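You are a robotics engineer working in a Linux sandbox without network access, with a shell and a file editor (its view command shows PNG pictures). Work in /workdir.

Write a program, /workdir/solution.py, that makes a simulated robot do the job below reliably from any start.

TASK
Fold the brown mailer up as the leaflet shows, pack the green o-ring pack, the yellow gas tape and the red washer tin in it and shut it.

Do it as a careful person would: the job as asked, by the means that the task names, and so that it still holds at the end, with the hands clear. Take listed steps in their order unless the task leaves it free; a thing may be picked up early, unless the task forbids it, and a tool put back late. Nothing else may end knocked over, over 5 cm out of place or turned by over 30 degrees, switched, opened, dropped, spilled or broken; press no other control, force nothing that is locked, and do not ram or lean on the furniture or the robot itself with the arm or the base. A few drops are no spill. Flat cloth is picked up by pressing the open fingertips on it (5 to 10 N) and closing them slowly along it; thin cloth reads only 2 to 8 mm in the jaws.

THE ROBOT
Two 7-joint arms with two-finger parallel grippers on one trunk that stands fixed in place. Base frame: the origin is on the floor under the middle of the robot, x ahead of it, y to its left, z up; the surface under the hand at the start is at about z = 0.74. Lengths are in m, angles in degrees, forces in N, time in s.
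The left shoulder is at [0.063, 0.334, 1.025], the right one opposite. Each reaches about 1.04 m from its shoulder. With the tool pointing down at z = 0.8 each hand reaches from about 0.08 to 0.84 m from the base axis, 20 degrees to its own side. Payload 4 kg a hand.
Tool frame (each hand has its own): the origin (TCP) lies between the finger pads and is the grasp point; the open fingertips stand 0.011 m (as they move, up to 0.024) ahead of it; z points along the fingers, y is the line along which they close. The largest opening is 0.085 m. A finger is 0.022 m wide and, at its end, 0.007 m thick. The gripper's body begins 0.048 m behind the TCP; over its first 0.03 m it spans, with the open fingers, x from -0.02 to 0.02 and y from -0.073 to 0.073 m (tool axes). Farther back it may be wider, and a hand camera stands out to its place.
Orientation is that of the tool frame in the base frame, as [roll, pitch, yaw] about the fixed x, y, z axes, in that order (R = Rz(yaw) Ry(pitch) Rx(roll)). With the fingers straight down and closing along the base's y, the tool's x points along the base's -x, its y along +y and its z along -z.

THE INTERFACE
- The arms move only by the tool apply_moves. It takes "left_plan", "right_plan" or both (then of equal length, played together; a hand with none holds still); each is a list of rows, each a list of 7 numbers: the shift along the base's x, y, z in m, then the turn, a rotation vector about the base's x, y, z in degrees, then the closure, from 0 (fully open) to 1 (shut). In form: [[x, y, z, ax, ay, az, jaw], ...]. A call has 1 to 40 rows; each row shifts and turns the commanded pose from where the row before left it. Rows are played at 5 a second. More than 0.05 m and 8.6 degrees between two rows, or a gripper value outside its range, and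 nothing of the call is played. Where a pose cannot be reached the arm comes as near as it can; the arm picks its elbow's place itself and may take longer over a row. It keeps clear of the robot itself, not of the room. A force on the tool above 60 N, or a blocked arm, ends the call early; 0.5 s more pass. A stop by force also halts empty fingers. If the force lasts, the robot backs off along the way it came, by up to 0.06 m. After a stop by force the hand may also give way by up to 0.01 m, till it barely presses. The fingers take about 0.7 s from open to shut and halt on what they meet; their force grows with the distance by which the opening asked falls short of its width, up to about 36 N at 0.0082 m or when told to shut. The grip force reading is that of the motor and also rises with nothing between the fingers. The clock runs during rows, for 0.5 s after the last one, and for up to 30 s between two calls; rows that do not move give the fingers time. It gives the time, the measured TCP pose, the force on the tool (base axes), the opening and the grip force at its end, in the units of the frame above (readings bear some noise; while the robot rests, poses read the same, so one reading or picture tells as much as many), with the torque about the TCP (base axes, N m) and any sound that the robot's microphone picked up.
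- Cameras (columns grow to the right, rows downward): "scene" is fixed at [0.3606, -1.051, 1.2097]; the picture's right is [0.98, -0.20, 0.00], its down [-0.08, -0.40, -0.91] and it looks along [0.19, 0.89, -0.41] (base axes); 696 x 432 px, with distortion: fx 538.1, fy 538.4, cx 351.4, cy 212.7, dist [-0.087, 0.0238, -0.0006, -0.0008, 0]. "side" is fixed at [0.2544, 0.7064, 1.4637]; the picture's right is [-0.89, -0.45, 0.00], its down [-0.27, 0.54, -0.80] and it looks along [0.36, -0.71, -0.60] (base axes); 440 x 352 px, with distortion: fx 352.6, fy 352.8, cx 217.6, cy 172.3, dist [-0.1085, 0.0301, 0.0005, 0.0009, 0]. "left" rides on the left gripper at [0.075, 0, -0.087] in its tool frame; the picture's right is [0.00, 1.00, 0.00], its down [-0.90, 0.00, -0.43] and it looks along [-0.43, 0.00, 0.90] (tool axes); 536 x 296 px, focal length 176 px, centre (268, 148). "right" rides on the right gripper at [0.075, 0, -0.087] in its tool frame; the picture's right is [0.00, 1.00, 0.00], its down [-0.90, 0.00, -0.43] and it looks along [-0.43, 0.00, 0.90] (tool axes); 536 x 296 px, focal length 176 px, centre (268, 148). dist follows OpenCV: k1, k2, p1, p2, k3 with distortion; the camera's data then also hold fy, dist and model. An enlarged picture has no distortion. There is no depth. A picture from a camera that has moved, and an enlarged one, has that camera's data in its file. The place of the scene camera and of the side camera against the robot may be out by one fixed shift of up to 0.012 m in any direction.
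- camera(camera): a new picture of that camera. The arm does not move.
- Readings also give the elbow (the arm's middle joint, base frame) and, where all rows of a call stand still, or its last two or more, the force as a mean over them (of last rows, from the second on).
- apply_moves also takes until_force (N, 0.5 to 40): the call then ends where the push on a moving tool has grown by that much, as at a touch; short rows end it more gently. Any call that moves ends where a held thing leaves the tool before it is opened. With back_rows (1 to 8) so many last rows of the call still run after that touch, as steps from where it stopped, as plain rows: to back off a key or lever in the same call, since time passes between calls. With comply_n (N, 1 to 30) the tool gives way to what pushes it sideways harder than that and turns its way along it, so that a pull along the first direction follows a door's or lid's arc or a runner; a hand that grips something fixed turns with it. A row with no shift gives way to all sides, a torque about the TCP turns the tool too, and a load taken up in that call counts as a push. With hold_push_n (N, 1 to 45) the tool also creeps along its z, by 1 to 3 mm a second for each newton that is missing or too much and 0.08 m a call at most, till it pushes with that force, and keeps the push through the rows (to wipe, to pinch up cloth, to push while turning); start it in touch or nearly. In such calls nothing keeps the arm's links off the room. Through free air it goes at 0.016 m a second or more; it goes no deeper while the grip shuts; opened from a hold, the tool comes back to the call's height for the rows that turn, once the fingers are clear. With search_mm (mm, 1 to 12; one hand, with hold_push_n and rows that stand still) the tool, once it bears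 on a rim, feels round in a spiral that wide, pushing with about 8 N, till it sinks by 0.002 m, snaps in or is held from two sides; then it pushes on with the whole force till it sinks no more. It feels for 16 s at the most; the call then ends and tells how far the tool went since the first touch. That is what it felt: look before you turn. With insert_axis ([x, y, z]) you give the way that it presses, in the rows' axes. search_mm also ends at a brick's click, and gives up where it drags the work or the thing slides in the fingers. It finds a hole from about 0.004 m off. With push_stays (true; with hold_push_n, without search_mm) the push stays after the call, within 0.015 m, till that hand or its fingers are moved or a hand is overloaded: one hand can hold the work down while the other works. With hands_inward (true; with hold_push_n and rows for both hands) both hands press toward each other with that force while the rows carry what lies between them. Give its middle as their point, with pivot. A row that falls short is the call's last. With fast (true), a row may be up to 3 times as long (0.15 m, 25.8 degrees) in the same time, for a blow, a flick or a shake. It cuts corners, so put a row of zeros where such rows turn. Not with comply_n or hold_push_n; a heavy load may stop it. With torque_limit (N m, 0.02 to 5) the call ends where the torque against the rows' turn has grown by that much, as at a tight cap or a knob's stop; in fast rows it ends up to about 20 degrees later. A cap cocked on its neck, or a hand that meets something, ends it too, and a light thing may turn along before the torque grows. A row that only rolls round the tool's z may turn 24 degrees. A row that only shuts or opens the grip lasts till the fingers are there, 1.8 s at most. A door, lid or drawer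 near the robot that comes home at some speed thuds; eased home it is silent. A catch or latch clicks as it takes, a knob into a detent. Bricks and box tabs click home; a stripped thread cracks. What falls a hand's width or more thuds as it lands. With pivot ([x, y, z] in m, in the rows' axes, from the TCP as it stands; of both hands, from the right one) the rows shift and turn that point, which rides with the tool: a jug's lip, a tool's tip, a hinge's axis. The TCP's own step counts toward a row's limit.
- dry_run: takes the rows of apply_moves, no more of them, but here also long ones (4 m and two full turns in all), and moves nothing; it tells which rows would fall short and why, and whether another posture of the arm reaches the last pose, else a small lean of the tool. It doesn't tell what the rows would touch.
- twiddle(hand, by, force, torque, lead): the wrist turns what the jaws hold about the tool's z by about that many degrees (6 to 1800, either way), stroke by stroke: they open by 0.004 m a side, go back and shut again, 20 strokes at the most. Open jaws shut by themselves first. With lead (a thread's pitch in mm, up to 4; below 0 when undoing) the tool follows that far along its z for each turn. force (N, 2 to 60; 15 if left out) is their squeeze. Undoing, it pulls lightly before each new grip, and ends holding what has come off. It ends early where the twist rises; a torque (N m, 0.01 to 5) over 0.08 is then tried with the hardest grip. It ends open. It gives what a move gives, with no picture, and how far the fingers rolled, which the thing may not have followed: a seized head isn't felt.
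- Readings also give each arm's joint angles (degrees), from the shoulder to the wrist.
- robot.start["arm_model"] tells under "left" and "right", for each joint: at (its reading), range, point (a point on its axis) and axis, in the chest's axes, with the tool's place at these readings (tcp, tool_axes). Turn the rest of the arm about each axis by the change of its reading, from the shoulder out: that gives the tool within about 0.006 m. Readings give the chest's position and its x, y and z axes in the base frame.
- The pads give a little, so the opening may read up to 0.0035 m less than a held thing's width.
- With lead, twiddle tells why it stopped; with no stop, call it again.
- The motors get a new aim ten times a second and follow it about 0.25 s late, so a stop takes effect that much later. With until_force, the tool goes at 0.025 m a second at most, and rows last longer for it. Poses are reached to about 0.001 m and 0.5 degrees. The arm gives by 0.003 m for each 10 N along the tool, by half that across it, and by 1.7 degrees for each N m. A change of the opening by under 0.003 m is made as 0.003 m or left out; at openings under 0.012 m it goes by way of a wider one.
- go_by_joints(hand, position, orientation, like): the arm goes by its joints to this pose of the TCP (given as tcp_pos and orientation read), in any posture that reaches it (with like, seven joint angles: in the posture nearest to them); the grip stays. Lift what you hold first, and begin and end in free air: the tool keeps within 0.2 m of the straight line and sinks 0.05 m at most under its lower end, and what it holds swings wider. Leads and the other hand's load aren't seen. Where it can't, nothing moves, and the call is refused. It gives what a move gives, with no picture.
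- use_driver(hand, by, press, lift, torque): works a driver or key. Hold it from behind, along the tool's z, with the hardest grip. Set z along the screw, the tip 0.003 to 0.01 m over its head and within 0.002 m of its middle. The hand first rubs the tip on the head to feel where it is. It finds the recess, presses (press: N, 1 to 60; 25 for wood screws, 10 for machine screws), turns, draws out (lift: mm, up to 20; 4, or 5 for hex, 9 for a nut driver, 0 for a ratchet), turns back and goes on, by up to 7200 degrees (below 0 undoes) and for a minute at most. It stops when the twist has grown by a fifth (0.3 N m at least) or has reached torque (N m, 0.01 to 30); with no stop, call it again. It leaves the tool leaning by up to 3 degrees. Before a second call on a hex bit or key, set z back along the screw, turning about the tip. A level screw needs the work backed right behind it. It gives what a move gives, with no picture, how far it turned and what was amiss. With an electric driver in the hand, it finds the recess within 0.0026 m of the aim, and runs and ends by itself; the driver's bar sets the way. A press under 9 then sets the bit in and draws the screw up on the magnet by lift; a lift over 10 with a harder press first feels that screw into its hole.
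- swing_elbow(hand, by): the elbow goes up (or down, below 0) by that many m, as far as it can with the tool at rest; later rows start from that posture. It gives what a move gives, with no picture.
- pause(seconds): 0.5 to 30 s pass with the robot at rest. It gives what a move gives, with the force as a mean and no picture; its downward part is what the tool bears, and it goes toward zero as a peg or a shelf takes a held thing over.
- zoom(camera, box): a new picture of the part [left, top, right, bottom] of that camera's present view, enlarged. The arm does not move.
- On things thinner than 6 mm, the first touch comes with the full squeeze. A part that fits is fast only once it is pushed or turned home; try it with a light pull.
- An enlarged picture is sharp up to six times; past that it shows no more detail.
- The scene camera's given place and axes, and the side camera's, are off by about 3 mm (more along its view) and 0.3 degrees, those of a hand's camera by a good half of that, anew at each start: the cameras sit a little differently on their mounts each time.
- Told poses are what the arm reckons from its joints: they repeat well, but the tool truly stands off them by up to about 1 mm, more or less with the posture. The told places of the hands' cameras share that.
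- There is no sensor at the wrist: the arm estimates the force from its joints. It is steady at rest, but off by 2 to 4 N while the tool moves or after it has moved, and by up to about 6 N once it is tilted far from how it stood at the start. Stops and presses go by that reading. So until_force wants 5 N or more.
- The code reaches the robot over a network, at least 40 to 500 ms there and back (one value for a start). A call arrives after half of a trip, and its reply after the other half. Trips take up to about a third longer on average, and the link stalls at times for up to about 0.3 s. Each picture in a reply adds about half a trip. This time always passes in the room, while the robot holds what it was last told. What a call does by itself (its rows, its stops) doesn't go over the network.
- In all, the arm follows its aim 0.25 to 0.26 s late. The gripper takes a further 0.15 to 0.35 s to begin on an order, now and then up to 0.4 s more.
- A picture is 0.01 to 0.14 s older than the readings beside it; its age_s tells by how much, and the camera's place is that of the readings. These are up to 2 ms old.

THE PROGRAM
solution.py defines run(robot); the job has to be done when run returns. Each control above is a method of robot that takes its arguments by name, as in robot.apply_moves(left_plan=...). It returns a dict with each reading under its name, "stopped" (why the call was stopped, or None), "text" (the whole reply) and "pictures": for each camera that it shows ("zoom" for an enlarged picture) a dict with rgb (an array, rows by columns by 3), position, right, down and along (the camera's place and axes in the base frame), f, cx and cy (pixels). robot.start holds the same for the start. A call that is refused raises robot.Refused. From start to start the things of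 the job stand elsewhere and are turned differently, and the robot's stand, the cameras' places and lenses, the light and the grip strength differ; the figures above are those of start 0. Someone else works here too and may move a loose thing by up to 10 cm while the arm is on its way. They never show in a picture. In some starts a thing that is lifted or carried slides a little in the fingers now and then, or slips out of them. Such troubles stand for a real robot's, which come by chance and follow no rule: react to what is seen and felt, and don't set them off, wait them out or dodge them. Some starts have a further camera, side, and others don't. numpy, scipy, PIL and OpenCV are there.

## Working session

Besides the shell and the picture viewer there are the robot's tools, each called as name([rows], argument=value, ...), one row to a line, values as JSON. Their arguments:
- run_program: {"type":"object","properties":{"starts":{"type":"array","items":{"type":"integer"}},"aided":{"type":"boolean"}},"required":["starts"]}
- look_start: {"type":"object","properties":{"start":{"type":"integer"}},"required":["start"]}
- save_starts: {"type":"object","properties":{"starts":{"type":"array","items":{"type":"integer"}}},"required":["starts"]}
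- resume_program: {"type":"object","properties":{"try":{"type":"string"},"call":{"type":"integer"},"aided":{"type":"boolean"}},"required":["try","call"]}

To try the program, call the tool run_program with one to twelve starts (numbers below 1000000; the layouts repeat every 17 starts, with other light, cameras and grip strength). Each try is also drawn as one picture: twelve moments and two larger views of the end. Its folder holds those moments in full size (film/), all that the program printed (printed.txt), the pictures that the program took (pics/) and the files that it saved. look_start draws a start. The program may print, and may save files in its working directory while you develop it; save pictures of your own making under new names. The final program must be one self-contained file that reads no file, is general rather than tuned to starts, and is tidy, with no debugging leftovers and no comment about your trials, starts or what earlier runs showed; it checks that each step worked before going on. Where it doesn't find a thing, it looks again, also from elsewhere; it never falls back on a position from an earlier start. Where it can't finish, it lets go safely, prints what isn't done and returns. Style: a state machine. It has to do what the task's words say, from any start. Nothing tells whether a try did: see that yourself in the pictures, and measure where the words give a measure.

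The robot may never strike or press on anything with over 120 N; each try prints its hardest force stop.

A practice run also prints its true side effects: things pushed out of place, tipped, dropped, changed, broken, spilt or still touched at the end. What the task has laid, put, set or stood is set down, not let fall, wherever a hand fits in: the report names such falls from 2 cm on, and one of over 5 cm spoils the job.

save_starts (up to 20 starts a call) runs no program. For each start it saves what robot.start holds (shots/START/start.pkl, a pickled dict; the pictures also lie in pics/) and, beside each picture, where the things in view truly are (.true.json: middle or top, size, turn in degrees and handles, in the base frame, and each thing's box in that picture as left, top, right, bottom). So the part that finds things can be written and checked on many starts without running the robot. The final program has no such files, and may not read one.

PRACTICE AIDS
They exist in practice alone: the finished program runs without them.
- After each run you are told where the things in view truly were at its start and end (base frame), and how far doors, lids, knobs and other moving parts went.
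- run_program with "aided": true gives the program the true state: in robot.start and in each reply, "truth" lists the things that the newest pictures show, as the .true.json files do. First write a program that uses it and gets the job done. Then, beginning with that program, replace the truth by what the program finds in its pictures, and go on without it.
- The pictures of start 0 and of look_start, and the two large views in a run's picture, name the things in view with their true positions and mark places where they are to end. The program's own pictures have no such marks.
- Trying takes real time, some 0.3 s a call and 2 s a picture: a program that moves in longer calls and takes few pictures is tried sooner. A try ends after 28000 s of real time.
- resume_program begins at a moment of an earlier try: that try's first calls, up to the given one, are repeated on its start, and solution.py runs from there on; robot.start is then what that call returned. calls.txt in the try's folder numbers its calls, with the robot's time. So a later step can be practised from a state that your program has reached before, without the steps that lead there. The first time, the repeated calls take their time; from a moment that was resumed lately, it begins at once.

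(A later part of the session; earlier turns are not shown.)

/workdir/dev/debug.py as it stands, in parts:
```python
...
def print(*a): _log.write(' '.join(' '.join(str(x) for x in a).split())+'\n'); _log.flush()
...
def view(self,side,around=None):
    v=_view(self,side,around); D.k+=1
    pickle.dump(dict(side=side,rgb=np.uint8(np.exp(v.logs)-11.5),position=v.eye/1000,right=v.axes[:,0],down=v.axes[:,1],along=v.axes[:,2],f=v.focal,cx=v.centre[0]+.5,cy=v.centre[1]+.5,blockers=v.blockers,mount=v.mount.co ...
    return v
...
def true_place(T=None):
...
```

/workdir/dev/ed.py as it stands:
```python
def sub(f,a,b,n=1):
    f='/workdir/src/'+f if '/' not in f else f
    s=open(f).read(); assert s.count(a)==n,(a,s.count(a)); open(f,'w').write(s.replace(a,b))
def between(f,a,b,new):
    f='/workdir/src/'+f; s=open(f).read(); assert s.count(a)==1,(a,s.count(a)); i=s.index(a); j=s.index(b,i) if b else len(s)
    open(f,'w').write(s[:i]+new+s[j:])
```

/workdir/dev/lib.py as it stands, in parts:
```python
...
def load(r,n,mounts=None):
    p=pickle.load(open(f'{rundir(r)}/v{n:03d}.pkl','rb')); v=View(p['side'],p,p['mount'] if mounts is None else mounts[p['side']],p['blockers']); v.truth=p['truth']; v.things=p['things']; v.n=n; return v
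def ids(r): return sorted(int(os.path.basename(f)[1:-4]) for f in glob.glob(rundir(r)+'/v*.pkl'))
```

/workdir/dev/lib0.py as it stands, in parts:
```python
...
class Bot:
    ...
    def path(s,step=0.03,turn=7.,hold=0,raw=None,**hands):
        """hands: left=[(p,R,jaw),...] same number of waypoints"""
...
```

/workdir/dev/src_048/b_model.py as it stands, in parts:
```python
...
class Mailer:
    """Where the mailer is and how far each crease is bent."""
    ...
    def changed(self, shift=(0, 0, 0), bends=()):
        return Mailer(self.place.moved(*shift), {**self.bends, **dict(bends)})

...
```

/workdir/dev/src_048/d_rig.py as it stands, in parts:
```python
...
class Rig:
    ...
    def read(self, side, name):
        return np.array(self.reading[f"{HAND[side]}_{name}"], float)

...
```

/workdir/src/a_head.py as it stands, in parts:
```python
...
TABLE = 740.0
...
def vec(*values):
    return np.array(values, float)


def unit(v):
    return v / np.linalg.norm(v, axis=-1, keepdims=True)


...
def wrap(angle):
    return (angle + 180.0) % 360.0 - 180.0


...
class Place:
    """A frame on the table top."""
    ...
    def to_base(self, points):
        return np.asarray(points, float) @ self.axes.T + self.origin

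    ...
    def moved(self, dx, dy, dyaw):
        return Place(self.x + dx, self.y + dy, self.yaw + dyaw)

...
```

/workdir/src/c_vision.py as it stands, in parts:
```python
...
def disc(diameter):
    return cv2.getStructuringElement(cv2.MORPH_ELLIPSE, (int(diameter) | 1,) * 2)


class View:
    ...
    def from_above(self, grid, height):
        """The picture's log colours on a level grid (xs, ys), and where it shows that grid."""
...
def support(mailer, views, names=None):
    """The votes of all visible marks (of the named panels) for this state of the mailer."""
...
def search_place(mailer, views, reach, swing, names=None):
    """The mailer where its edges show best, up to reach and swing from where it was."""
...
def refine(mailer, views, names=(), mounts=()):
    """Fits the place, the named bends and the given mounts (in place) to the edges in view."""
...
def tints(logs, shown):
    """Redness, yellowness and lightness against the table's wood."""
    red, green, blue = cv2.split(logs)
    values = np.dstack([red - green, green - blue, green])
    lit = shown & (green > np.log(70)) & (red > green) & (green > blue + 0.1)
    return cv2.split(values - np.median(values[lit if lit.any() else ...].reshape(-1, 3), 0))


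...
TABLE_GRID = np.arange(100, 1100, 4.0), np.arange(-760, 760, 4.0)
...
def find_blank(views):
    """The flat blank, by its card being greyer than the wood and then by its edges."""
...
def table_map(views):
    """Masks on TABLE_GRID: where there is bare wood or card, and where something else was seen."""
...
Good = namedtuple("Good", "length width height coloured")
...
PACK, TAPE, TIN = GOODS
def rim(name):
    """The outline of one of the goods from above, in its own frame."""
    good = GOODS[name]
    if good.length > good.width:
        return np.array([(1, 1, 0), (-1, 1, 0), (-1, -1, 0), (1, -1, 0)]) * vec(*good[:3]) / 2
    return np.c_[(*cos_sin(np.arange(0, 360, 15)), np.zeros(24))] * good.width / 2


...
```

View /tmp/v.png

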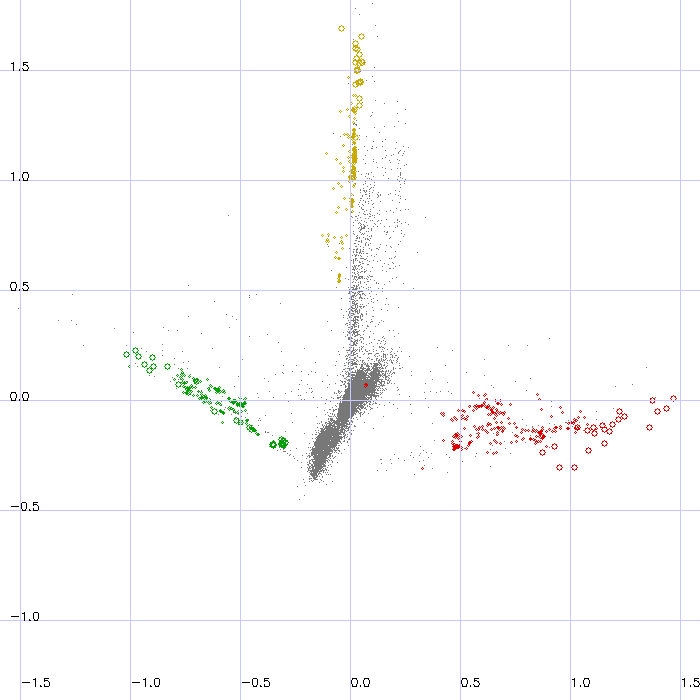

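```bash
cd /workdir; python3 - <<'E'
import sys; sys.path.insert(0,'dev')
from ed import *
V='c_vision.py'
between(V,'Good = namedtuple','PACK, TAPE, TIN','''Good = namedtuple("Good", "length width height tint")
GOODS = {
    "green o-ring pack": Good(70, 44, 16, lambda red, yellow: (yellow / 2 - red) * (red < -0.15)),
    "yellow gas tape": Good(52, 52, 17, lambda red, yellow: (yellow - 0.15) * (np.abs(red) < 0.25)),
    "red washer tin": Good(48, 48, 16, lambda red, yellow: (red - yellow / 2) * (yellow < 0.15)),
}
''')
between(V,'def find_good(',None,'''GOODS_GRID = np.arange(200, 1000, 2.0), np.arange(-720, 720, 2.0)


def blobs(tint):
    """Outlines of the patches of a tint on GOODS_GRID; fainter ones too, as glare pales it."""
    for least in (0.35, 0.2, 0.11):
        mask = cv2.morphologyEx((tint > least).astype(np.uint8), cv2.MORPH_CLOSE, disc(5))
        for contour in cv2.findContours(mask, cv2.RETR_LIST, cv2.CHAIN_APPROX_SIMPLE)[0]:
            if cv2.contourArea(contour) < 600:
                cv2.drawContours(mask, [contour], 0, 1, -1)
        mask = cv2.morphologyEx(mask, cv2.MORPH_OPEN, disc(9))
        for contour in cv2.findContours(mask, cv2.RETR_EXTERNAL, cv2.CHAIN_APPROX_SIMPLE)[0]:
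            left, top, width, height = cv2.boundingRect(contour)
            if np.sum(tint[top:top + height, left:left + width] > 0.35) > 20:
                yield cv2.convexHull(np.float32(contour[:, 0, ::-1] * 2 + [axis[0] for axis in GOODS_GRID]))


def find_good(name, view, floor=0.0):
    """How well (0 to 1) and where view shows one of the goods lying at the height floor."""
    good, middle = GOODS[name], floor + GOODS[name].height / 2
    logs, shown = view.from_above(GOODS_GRID, middle)
    redness, yellowness, lightness = tints(logs, shown)
    best = 0.0, None
    for blob in blobs(good.tint(redness, yellowness) * (shown & (lightness > -1.9))):
        moments = cv2.moments(blob)
        if not 0.4 < moments["m00"] / (good.length * good.width) < 2.2:
            continue
        for yaw in range(0, 180, 2) if good.length > good.width else (0,):
            place = Place(moments["m10"] / moments["m00"], moments["m01"] / moments["m00"], yaw)
            solid = np.vstack([place.to_base(rim(name) + h * Z) for h in (floor, floor + good.height)])
            sight = solid - view.eye
            shadow = view.eye + sight * (TABLE + middle - view.eye[2]) / sight[:, 2:]
            shadow = cv2.convexHull(np.float32(shadow[:, :2]))
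            shared = cv2.intersectConvexConvex(blob, shadow)[0]
            match = shared / (moments["m00"] + cv2.contourArea(shadow) - shared)
            if good.length == good.width:
                # The rim may be dark or of another colour, but the far edge is the top's.
                away = unit((place.origin - view.eye)[:2])
                place = place.moved(*(np.max(blob @ away) + 2 - np.max(shadow @ away)) * away, 0)
            if match > best[0]:
                best = match, place
    return best
''')
E
cat > dev/t7.py <<'E'
"""find_good statistics over all saved plain views"""
exec(open('/workdir/dev/lib.py').read())
S={}
for pat in sys.argv[1:]:
 for d in sorted(glob.glob('/workdir/runs/'+pat+'*')):
  r=os.path.basename(d); last=None
  for i in ids(r):
    v=load(r,i)
    if v.focal>180 or (v.eye[2]>1150 and i%3): continue
    for n in GOODS:
        t=v.things.get(n)
        if not t: continue
        c=np.array(t['centre'])*1000; d=np.linalg.norm(c-v.eye)
        m,p=find_good(n,v,c[2]-TABLE-8 if n in v.truth else 0)
        clear=n in v.truth and v.clear(c[None]+rim(n)).all()
        e=p.origin[:2]-c[:2] if p else vec(0,0)
        if m>0.6 and np.linalg.norm(e)>25: print('FALSE',r,i,n,round(m,2),p.origin[:2].round(),c.round(),n in v.truth); continue
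        if not clear: continue
        if m<0.65 and d<650 and c[2]<750: print('weak',r,i,n,round(m,2),round(d))
        if m>0.6:
            away=unit((c-v.eye)[:2]); S.setdefault((n,'near' if d<300 else 'far'),[]).append((m,e@away,e@[away[1],-away[0]],wrap(2*(p.yaw-t["yaw"]))/2*(n==PACK)))
for k,a in sorted(S.items()): a=np.array(a); print(k,len(a),'mean',a.mean(0),'min',a.min(0),'max',a.max(0))
E
time python3 dev/t7.py 050 048; sed -n '45,60p' runs/050_start2/calls.txt | cut -c1-200
```

```text
('green o-ring pack', 'far') 62 mean [0.92 3.34 0.17 0.52] min [ 0.67 -2.64 -6.05 -8.  ] max [ 0.95 12.38  4.75 13.  ]
('green o-ring pack', 'near') 39 mean [0.92 1.1  0.39 0.62] min [ 0.86 -0.93 -2.9  -2.  ] max [0.95 2.98 2.15 3.  ]
('red washer tin', 'far') 65 mean [ 0.93  2.21 -0.04  0.  ] min [ 0.84 -4.69 -4.33  0.  ] max [ 0.96 11.7   7.61  0.  ]
('red washer tin', 'near') 19 mean [0.9  2.34 0.07 0.  ] min [ 0.87  0.12 -2.48 -0.  ] max [ 0.93  5.2   2.54 -0.  ]
('yellow gas tape', 'far') 78 mean [0.84 3.47 0.39 0.  ] min [ 0.62 -1.56 -4.69 -0.  ] max [ 0.94 11.71  3.66 -0.  ]
('yellow gas tape', 'near') 30 mean [0.88 1.23 0.76 0.  ] min [ 0.84 -2.13 -1.79  0.  ] max [0.93 5.76 1.94 0.  ]
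45 77.8 s apply_moves
46 79.6 s apply_moves
47 82.0 s apply_moves
48 83.8 s apply_moves
49 84.1 s camera
50 85.7 s apply_moves
51 86.0 s camera
52 87.6 s apply_moves
53 89.6 s apply_moves
54 92.4 s apply_moves
55 94.0 s apply_moves
56 96.2 s apply_moves
57 97.4 s apply_moves
58 99.7 s apply_moves
59 101.9 s apply_moves
60 103.7 s apply_moves
real	0m29.543s
user	0m23.571s
sys	0m6.242s
```

```bash
cd /workdir; sed -i 's/(np.max(blob @ away) + 2 - np.max/(np.max(blob @ away) + 0.5 - np.max/' src/c_vision.py; python3 - <<'E'
import re,glob,numpy as np
for d in sorted(glob.glob('/workdir/runs/050*')):
    for l in open(d+'/log.txt'):
        for m in re.finditer(r'([RL]) lag=\[(.*?)\] F=\[(.*?)\]',l):
            lag=np.array(m[2].split(),float); F=np.array(m[3].split(),float)
            if np.linalg.norm(lag)>2.5 and np.linalg.norm(F)<4.5: print(d[-2:],l[:100].strip())
E
cat > /tmp/a.py <<'E'
exec(open('/workdir/dev/lib.py').read())
r='050_start2'
for pair in ((40,41),(43,44),(66,67),(69,70)):
    V=[load(r,i) for i in pair]; tp=true_place({k:v for w in V for k,v in w.things.items()})
    m=find_blank(V); t=refine(search_place(Mailer(tp),V,8,2),V)
    for x in (m,t):
        s=support(x,V); o=np.mean([support(x.changed(d),V).mean() for d in ((7,7,0),(-7,-7,0),(7,-7,0),(-7,7,0))])
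        print(pair,x.place.origin[:2],round(x.place.yaw),len(s),round(s.mean(),2),round(o,2))
    bare,cl=table_map(V); print('edge',TABLE_GRID[0][bare[:,100:130].mean(1)>0.8].min())
E
python3 /tmp/a.py; cat dev/t1.py | head -30
```

```text
t0 #20 carried L lag=[0.1 0.7 2.5] F=[-1 0 3] g=47.2 err=[-0.3 -3.8 -0.2]
t0 #283 eased R lag=[0.3 0.6 9. ] F=[-3 -1 3] g=15.2 ri=108
t0 #286 eased R lag=[ 0.9 0.6 11.8] F=[-1 1 4] g=15.2
t0 #289 eased R lag=[ 1.1 0.4 13.5] F=[-1 -1 2] g=15.2
t0 #292 eased R lag=[ 1.1 0.5 13.8] F=[-2 0 3] g=15.2
t0 #347 eased L lag=[-0.9 1.4 9.6] F=[-2 0 1] g=15.2 lt=78 li=102
t0 #350 eased L lag=[-2. 0.6 10.7] F=[0 1 2] g=15.2
t2 #54 gripped L lag=[-0.8 -3.2 -3. ] F=[1 0 3] g=47.3 err=[442.7 338.5 1.6]
t2 #55 carried L lag=[-0.7 -3.6 -4.6] F=[-2 0 -2] g=47.3 err=[442.7 338.5 1.6]
t2 #56 carried L lag=[-0.6 -4.3 -5.3] F=[ 0 -1 -1] g=47.3 err=[442.6 338.6 1.6]
t2 #57 carried L lag=[-1.2 -4.3 -5. ] F=[ 0 -1 0] g=47.3 err=[442.6 338.6 1.6]
t3 #44 carried R lag=[ 0.2 -0. 2.5] F=[3 0 3] g=52.1 err=[ 1.8 -3.8 0.5]
t3 #45 set down R lag=[ 0.1 -0.1 2.5] F=[ 2 1 -1] g=58.9 err=[ 1.8 -3.8 0.5] true:gre[313. 286. 8.] yel
t3 #194 swept R lag=[-3.1 -1.9 1.2] F=[-2 -2 0] g=0.0 err=[ 1. -10.1 5. ] fw=84 rfe=154
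t3 #247 nudged R lag=[2.4 3.5 0.3] F=[0 4 0] g=0.0 err=[-1.1 -3. 0.9] fw=90 bw=92
t3 #288 eased R lag=[1.2 1. 8.7] F=[ 1 -3 2] g=14.8
t3 #291 eased R lag=[ 1.3 0.8 10.5] F=[ 3 -1 2] g=15.2
t3 #355 eased L lag=[-2.2 2.3 8.8] F=[0 0 0] g=15.2 lt=78 li=101
t3 #358 eased L lag=[-2.1 0.4 9.6] F=[ 1 0 -1] g=15.2 err=[ 2.8 -1.7 -1. ]
t3 #421 carried R lag=[0.1 0.6 3. ] F=[ 3 -1 2] g=50.9
t3 #465 carried L lag=[ 0.6 -0.4 2.8] F=[0 0 2] g=47.5
t3 #466 set down L lag=[ 0.5 -0.6 2.8] F=[ 0 1 -2] g=55.5 true:gre[ -1. -24. 11.] yel[46. 27. 11.] red[
t3 #511 eased R lag=[0.3 1.4 3.4] F=[2 1 2] g=85.1 err=[-10.5 -1.5 -0.7] tuck=105
t5 #250 low R lag=[-2. 0.9 1.3] F=[-3 2 0] g=18.4 rt=76 ri=94
t5 #253 eased R lag=[2. 1.6 9.2] F=[ 1 2 -2] g=15.6 rt=77 ri=102
t5 #256 eased R lag=[2.1 0.2 9.4] F=[ 0 2 -2] g=14.4
t5 #309 eased L lag=[-1.9 0.1 9.1] F=[0 0 0] g=15.1 lt=77 li=102
t5 #312 eased L lag=[-2.5 -0.7 9.8] F=[-1 1 2] g=15.6
t6 #213 over 165 R lag=[-0.6 1.1 2.3] F=[1 0 3] g=3.2 err=[18.8 3.9 -5.9] bw=152 rbe=-60 lbe=-40
t6 #231 over 165 R lag=[-0.8 1.7 4.5] F=[ 0 -1 3] g=3.2 err=[-18. 3.8 5. ] fw=151 bw=80 rfe=-60 lfe=-38
t6 #338 low R lag=[-3.1 -0.2 0.9] F=[-3 -1 0] g=18.7 err=[-2.1 0.3 0.2] rt=76 ri=94
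t6 #341 eased R lag=[0.7 0.6 8.8] F=[1 0 0] g=15.5 rt=78 ri=101
t6 #344 eased R lag=[0.9 0.6 9.5] F=[ 1 -1 0] g=15.1
t6 #394 low L lag=[ 1.6 -0.6 2.3] F=[ 2 -1 3] g=20.5 err=[-2.5 -1.7 -0.2] lt=80 li=89
t6 #397 eased L lag=[-2.8 1.6 8.2] F=[-1 1 -1] g=15.1 err=[-2.2 -1.7 -0.3] lt=80 li=99
t7 #275 low R lag=[-1.7 -0. 2.7] F=[-4 0 0] g=17.6 rt=75 ri=96
t7 #278 eased R lag=[2.6 1.9 9.4] F=[ 1 -1 1] g=15.4 rt=78 ri=101
t7 #281 eased R lag=[ 2.7 0.6 10.1] F=[ 1 -3 3] g=15.4
t7 #334 eased L lag=[-2.6 0.9 9.1] F=[1 1 0] g=15.4 lt=78 li=101
(40, 41) [542.59  -0.83] -95 822 0.65 0.5
(40, 41) [542.65   2.12] -96 822 0.66 0.51
edge 300.0
(43, 44) [988.18 342.58] -94 514 0.59 0.58
(43, 44) [543.13   2.29] -96 822 0.64 0.43
edge 392.0
(66, 67) [542.66  -0.38] -95 822 0.65 0.5
(66, 67) [542.86   1.19] -96 822 0.66 0.51
edge 300.0
(69, 70) [989.19 342.13] -94 517 0.59 0.58
(69, 70) [542.91   1.75] -96 822 0.64 0.43
edge 392.0
exec(open('/workdir/dev/lib.py').read())
for k in range(17):
    s=pickle.load(open(f'/workdir/shots/{k}/start.pkl','rb')); T={}
    for f in glob.glob(f'/workdir/shots/{k}/pics/*.true.json'):
        for x in json.load(open(f))['things']: T[x['name']]=x
    views=[View(sd,s['pictures'][HAND[sd]],np.zeros(6),NOB) for sd in SIDES]
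    t=time.time(); m=find_blank(views); t=time.time()-t
    tr=lambda n:Place(*np.array(T[n]['centre'][:2])*1000,T[n]['yaw'])
    o=f'{k} {t:.1f}s {tr("brown mailer").offset_to(m.place)} sup {support(m,views).mean():.2f}/{len(support(m,views))}'
    t=time.time()
    for n in GOODS:
        q,p=max((find_good(n,v) for v in views),key=lambda r:r[0])
        d=tr(n).offset_to(p) if p else np.zeros(3); o+=f' | {q:.2f} {d[0]:.0f},{d[1]:.0f}'+(f',{wrap(2*d[2])/2:.0f}' if n==PACK else '')
    print(o,'%.1fs'%(time.time()-t))
```

```bash
cd /workdir; for s in 0 3 6; do echo == $s; sed -n '/straighten_walls -> roll_sides/,/roll_sides -> pack/p' runs/050_start$s/log.txt | grep -v "left the tool\|hold \|->" | cut -c1-140; done
```

```text
== 0
#256 look 0.89 at=[ 5. 1. -12.] err=[-0.3 -4.3 0.3]
#262 preload 0.3 R lag=[2.1 0.6 0.5] F=[ 3 -1 4] g=85.0 err=[-0.5 -3.9 0.4]
#263 lifted R lag=[0.3 0.3 0.6] F=[ 3 -2 1] g=85.0 rt=44 ri=15
#269 look 0.89 at=[ 5. 1. -12.] err=[-0.7 -3.8 0.3] ro=13/? ri=10/? lbe=97/93!
#273 raised R lag=[1.4 0.6 0.4] F=[ 6 -3 2] g=85.0 fw=80 rfe=91 ro=90 rt=42 ri=11
#275 over R lag=[0.1 1.1 1.4] F=[1 0 3] g=0.0 rfe=93 rt=61 ri=13
#277 level R lag=[-0.4 0.4 0.7] F=[0 0 3] g=46.8 rfe=90 ro=88 rt=75 ri=50
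#278 down R lag=[-0.1 0.4 0.1] F=[-1 -2 3] g=37.8 rt=73 ri=75
#279 low R lag=[-1.8 1.2 -0.2] F=[-5 1 1] g=15.2 rt=71 ri=103
#281 palm 5 R lag=[-1.7 1.2 8.4] F=[-2 -4 15] g=15.2
#282 shut R lag=[0.6 0.3 8.3] F=[-2 -2 16] g=9.4 rt=69 ri=111
#283 eased R lag=[0.3 0.6 9. ] F=[-3 -1 3] g=15.2 ri=108
#284 palm 2 R lag=[-0. 0.5 11. ] F=[-1 -5 23] g=15.2
#285 shut R lag=[ 0.9 0.9 10.9] F=[-1 -3 23] g=9.4 ri=110
#286 eased R lag=[ 0.9 0.6 11.8] F=[-1 1 4] g=15.2
#287 palm 0 R lag=[-0. 0.9 12.9] F=[ 0 -3 25] g=15.2
#288 shut R lag=[ 1.1 0.8 12.9] F=[ 1 -4 24] g=9.4
#289 eased R lag=[ 1.1 0.4 13.5] F=[-1 -1 2] g=15.2
#290 apply_moves ['heard: click, click']
#290 palm -2 R lag=[-0.5 0.9 13.3] F=[ 1 -3 26] g=15.2 rt=80 ri=100
#291 shut R lag=[ 0.9 0.6 13. ] F=[ 2 -2 26] g=9.4 fw=87 rt=86 ri=94
#292 eased R lag=[ 1.1 0.5 13.8] F=[-2 0 3] g=15.2
#304 look 0.84 at=[ 6. -1. -13.] err=[-0.3 -4.4 0.1] ro=90/90 rt=89/85! ri=89/94! lfe=84/88!
#308 look 0.86 at=[ 6. -1. -13.] err=[-0.5 -4.8 0. ] rt=90/85! ri=90/94!
#315 preload 1.2 L lag=[-8.6 3.1 -0.4] F=[-12 2 3] g=85.4 err=[-0. -4. -0.1]
#316 lifted L lag=[ 0.6 0.5 -0.6] F=[-2 2 1] g=85.0
#322 look 0.85 at=[ 6. -2. -13.] err=[ 0. -5. 0.3] rt=90/85! ri=90/94! lo=0/? li=6/?
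#327 preload 1.4 L lag=[-4.9 2.2 0.3] F=[-8 4 2] g=85.0 lt=5
#328 lifted L lag=[-0.1 0.1 -1.1] F=[-1 2 2] g=85.0 lt=20 li=10
#334 look 0.85 at=[ 7. -2. -13.] err=[-0.1 -5. 0.1] rt=90/85! ri=90/94! lo=16/? li=9/?
#338 raised L lag=[-2.1 0.7 0.9] F=[-5 1 4] g=85.0 lt=39
#340 over L lag=[-0.7 0.2 0.3] F=[-2 1 3] g=0.0 lfe=90 lo=90 lt=65
#342 level L lag=[ 0.2 -0.6 0.2] F=[0 1 2] g=47.6 lo=88 lt=96 li=27
#343 down L lag=[-0.3 -1. 0.8] F=[0 0 4] g=37.8 lbe=90 lt=98 li=48
#344 low L lag=[ 2.5 -1.3 2.2] F=[4 1 4] g=18.3 lt=76 li=95
#345 palm 5 L lag=[ 2.8 -0.2 9.8] F=[ 0 -3 16] g=17.9 lt=75 li=97
#346 shut L lag=[-0.9 1.2 9.4] F=[-2 -1 15] g=9.7 lt=71 li=109
#347 eased L lag=[-0.9 1.4 9.6] F=[-2 0 1] g=15.2 lt=78 li=102
#348 apply_moves ['heard: click, click']
#348 palm 2 L lag=[ 0.4 0.9 10.3] F=[-2 -2 18] g=15.2 lt=87 li=93
#349 shut L lag=[-1.3 1.2 10.1] F=[-2 0 22] g=9.4
#350 eased L lag=[-2. 0.6 10.7] F=[0 1 2] g=15.2
#362 look 0.88 at=[ 7. 1. -12.] err=[ 0.2 -3. -0.3] rt=90/85! ri=90/94! lfe=100/90! lo=89/90 lt=101/87!
== 3
#261 look 0.82 at=[ 3. 3. -6.] err=[-1.2 -4. 0.6]
#267 preload 1.2 R lag=[ 1.8 0.5 -0.2] F=[4 0 0] g=85.1 err=[-1.3 -3.7 0.5]
#268 lifted R lag=[ 1.5 -0.1 -0.3] F=[3 0 2] g=85.1 rt=45 ri=14
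#274 look 0.83 at=[ 4. 3. -6.] err=[-1.2 -4.4 0.3] fw=90/85! rbe=93/89 ro=7/? ri=18/? lfe=93/85!
#278 raised R lag=[0.9 0.4 0. ] F=[ 3 -1 2] g=85.1 fw=80 rfe=91 ro=90 ri=9
#280 over R lag=[0.1 0.7 0.3] F=[4 0 3] g=0.0 rfe=93 rt=64 ri=11
#282 level R lag=[-0. 0.5 0.3] F=[ 1 -1 2] g=46.7 rfe=89 ro=88 rt=78 ri=47
#283 down R lag=[0.3 0.7 0.1] F=[0 1 1] g=39.1 ri=71
#284 low R lag=[-0.4 0.4 -0.1] F=[-2 -1 0] g=12.5 rt=69 ri=108
#286 palm 5 R lag=[-0.4 1.4 8.1] F=[ 4 -1 17] g=15.6
#287 shut R lag=[1.1 1.3 8.1] F=[ 3 -3 16] g=9.1
#288 eased R lag=[1.2 1. 8.7] F=[ 1 -3 2] g=14.8
#289 apply_moves ['heard: click, click']
#289 palm 2 R lag=[-0.4 1.1 9.7] F=[ 4 -3 21] g=14.8 rt=80 ri=100
#290 shut R lag=[1.2 1.1 9.7] F=[ 4 -4 19] g=9.1 fw=86 rt=83 ri=97
#291 eased R lag=[ 1.3 0.8 10.5] F=[ 3 -1 2] g=15.2
#303 look 0.79 at=[ 8. 4. -6.] err=[ 2.3 -2.1 0.3] rfe=94/90! ro=92/90 rt=78/82! lfe=93/85!
#307 look 0.85 at=[ 8. 5. -7.] err=[ 2.6 -1.1 0.2] rt=90/82! ri=90/97! lfe=92/85!
#313 preload 0.3 L lag=[-6.6 1.2 -0.2] F=[-9 0 1] g=85.5 err=[ 2.3 -1.5 0.3]
#314 lifted L lag=[-0.3 -0.3 0.3] F=[ 0 0 -2] g=85.1 err=[2.5 0.4 0.3]
#320 look 0.86 at=[ 9. 8. -7.] err=[ 2.3 2.4 -0.4] rt=90/82! ri=90/97! lfe=91/85! lbe=92/86! lo=-3/? li=10/?
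#324 preload 0.6 L lag=[-5. 0.8 -0.4] F=[-8 1 -2] g=85.1 err=[2.1 0.3 0.2] lt=3
#325 lifted L lag=[-0.3 0.2 -0.4] F=[-1 1 -3] g=85.1 err=[2.1 0.5 0.2]
#331 look 0.86 at=[ 9. 8. -7.] err=[ 2.6 2.3 -0.1] rt=90/82! ri=90/97! lfe=89/85 lbe=91/86! lo=-3/? li=11/?
#335 preload 0.6 L lag=[-4.7 0.4 -0.1] F=[-8 1 -1] g=85.1 err=[2.1 0.2 0.1] lt=5
#336 lifted L lag=[-0.5 -0.4 0.4] F=[-2 0 -1] g=85.1 lt=21 li=10
#342 look 0.87 at=[ 9. 7. -7.] err=[ 2.4 0.3 -0.1] rt=90/82! ri=90/97! lfe=89/85 lbe=90/86 lo=14/? li=11/?
#346 raised L lag=[-0. 0.6 -0.7] F=[-5 1 -1] g=85.1 lt=44
#348 over L lag=[ 0.6 -0.1 -0.3] F=[ 0 0 -1] g=0.0 lfe=90 lo=90 lt=66
#350 level L lag=[ 0.9 0. -0.9] F=[-1 2 1] g=46.7 lbe=89 lo=88 lt=98 li=24
#351 down L lag=[ 0.9 0.4 -0.2] F=[1 0 3] g=38.4 li=48
#352 low L lag=[2.3 0.7 2.1] F=[3 2 4] g=17.1 lt=75 li=97
#353 palm 5 L lag=[2.2 1.5 8.6] F=[ 2 0 15] g=16.7 lt=73 li=101
#354 shut L lag=[-1. 2.1 8.2] F=[-3 -1 18] g=9.1 li=108
#355 eased L lag=[-2.2 2.3 8.8] F=[0 0 0] g=15.2 lt=78 li=101
#356 apply_moves ['heard: click, click']
#356 palm 2 L lag=[-0.2 2.1 9.6] F=[ 0 -1 18] g=15.2 lt=87 li=92
#357 shut L lag=[-1.6 1.2 9.1] F=[ 1 -2 14] g=9.1 err=[ 2.1 -0.9 -0.5] lt=89
#358 eased L lag=[-2.1 0.4 9.6] F=[ 1 0 -1] g=15.2 err=[ 2.8 -1.7 -1. ]
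#370 look 0.83 at=[ 5. 7. -5.] err=[-0.2 -1. 0.4] rt=90/82! ri=90/97! lfe=84/90! lo=90/90 lt=109/88! li=74/91!
== 6
#315 look 0.85 at=[ 7. 1. -4.] err=[-1. 1.2 0.1]
#321 preload 0.5 R lag=[ 7. -0.5 -0.5] F=[11 -1 1] g=85.7
#322 lifted R lag=[ 0.5 -0.6 -0.3] F=[ 3 -1 -2] g=85.3 rt=46 ri=14
#328 look 0.86 at=[ 7. 2. -4.] err=[-0.8 1.9 -0.1] ro=13/? ri=11/? lbe=88/83!
#332 raised R lag=[ 0.2 0.3 -0.2] F=[ 6 -2 -1] g=85.3 ro=90 ri=9
#334 over R lag=[-0.2 0.4 -0.2] F=[ 2 -1 0] g=0.0 rfe=90 rbe=90 rt=66 ri=10
#336 level R lag=[-0.7 0.2 -0.2] F=[-1 -2 1] g=46.8 err=[-2.1 -0.5 0.3] rt=98 ri=24
#337 down R lag=[-0.4 0.8 -0.4] F=[ 1 -1 1] g=38.5 err=[-2.1 -0.5 0.3] ri=48
#338 low R lag=[-3.1 -0.2 0.9] F=[-3 -1 0] g=18.7 err=[-2.1 0.3 0.2] rt=76 ri=94
#339 palm 5 R lag=[-3.2 0.8 8.7] F=[-2 -2 15] g=19.1 err=[-2.1 0.3 0.2]
#340 shut R lag=[0.9 0.7 8.5] F=[ 1 -3 17] g=9.4 err=[-2.1 0.3 0.2] rt=72 ri=108
#341 eased R lag=[0.7 0.6 8.8] F=[1 0 0] g=15.5 rt=78 ri=101
#342 apply_moves ['heard: click, click']
#342 palm 2 R lag=[0. 0.4 9.1] F=[ 1 -5 19] g=15.1 bw=88 rt=88 ri=91
#343 shut R lag=[1.2 0.3 9. ] F=[ 2 -4 23] g=9.4
#344 eased R lag=[0.9 0.6 9.5] F=[ 1 -1 0] g=15.1
#356 look 0.84 at=[ 8. 1. -5.] err=[-0.8 1.8 -0.3] ro=89/90 rt=97/89! ri=82/90! lfe=89/86
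#360 look 0.86 at=[ 8. -0. -4.] err=[-0.8 1.3 -0.2]
#366 preload 0.7 L lag=[-4.4 0.8 -0.4] F=[-7 -2 -2] g=85.3
#367 lifted L lag=[ 0.1 0.8 -0.2] F=[-2 -1 -4] g=85.3
#373 look 0.82 at=[ 8. -1. -4.] err=[-1.3 -0.1 0.1] lo=2/? li=2/?
#377 preload 0.7 L lag=[-4.9 1.2 -0.1] F=[-7 0 -2] g=85.3 lt=5 li=-2
#378 lifted L lag=[-0.7 1.1 -0.5] F=[-2 -2 -2] g=85.3 lt=22 li=11
#384 look 0.84 at=[ 7. -1. -4.] err=[-1.5 -0.1 -0.3] lo=17/? li=2/?
#388 raised L lag=[-1.2 -0.1 0.1] F=[-5 -1 0] g=85.3 lt=42
#390 over L lag=[-0.2 0. -0.3] F=[-4 0 0] g=0.0 lfe=90 lbe=90 lo=90 lt=66
#392 level L lag=[ 0.3 -0.2 -0.3] F=[ 0 0 -1] g=47.5 lt=98 li=24
#393 down L lag=[-0.4 -0. -0.3] F=[ 0 -1 -1] g=38.5 li=48
#394 low L lag=[ 1.6 -0.6 2.3] F=[ 2 -1 3] g=20.5 err=[-2.5 -1.7 -0.2] lt=80 li=89
#395 palm 5 L lag=[ 1.7 0.2 11.9] F=[-2 -4 18] g=20.5 err=[-2.5 -1.7 -0.2]
#396 shut L lag=[-2.9 1.1 8.4] F=[-5 -3 16] g=9.4 err=[-2.5 -1.7 -0.2] lt=78 li=103
#397 apply_moves ['heard: click, click']
#397 eased L lag=[-2.8 1.6 8.2] F=[-1 1 -1] g=15.1 err=[-2.2 -1.7 -0.3] lt=80 li=99
#409 look 0.84 at=[ 9. 2. -4.] err=[-0.8 1.5 0.1] lo=90/90
```

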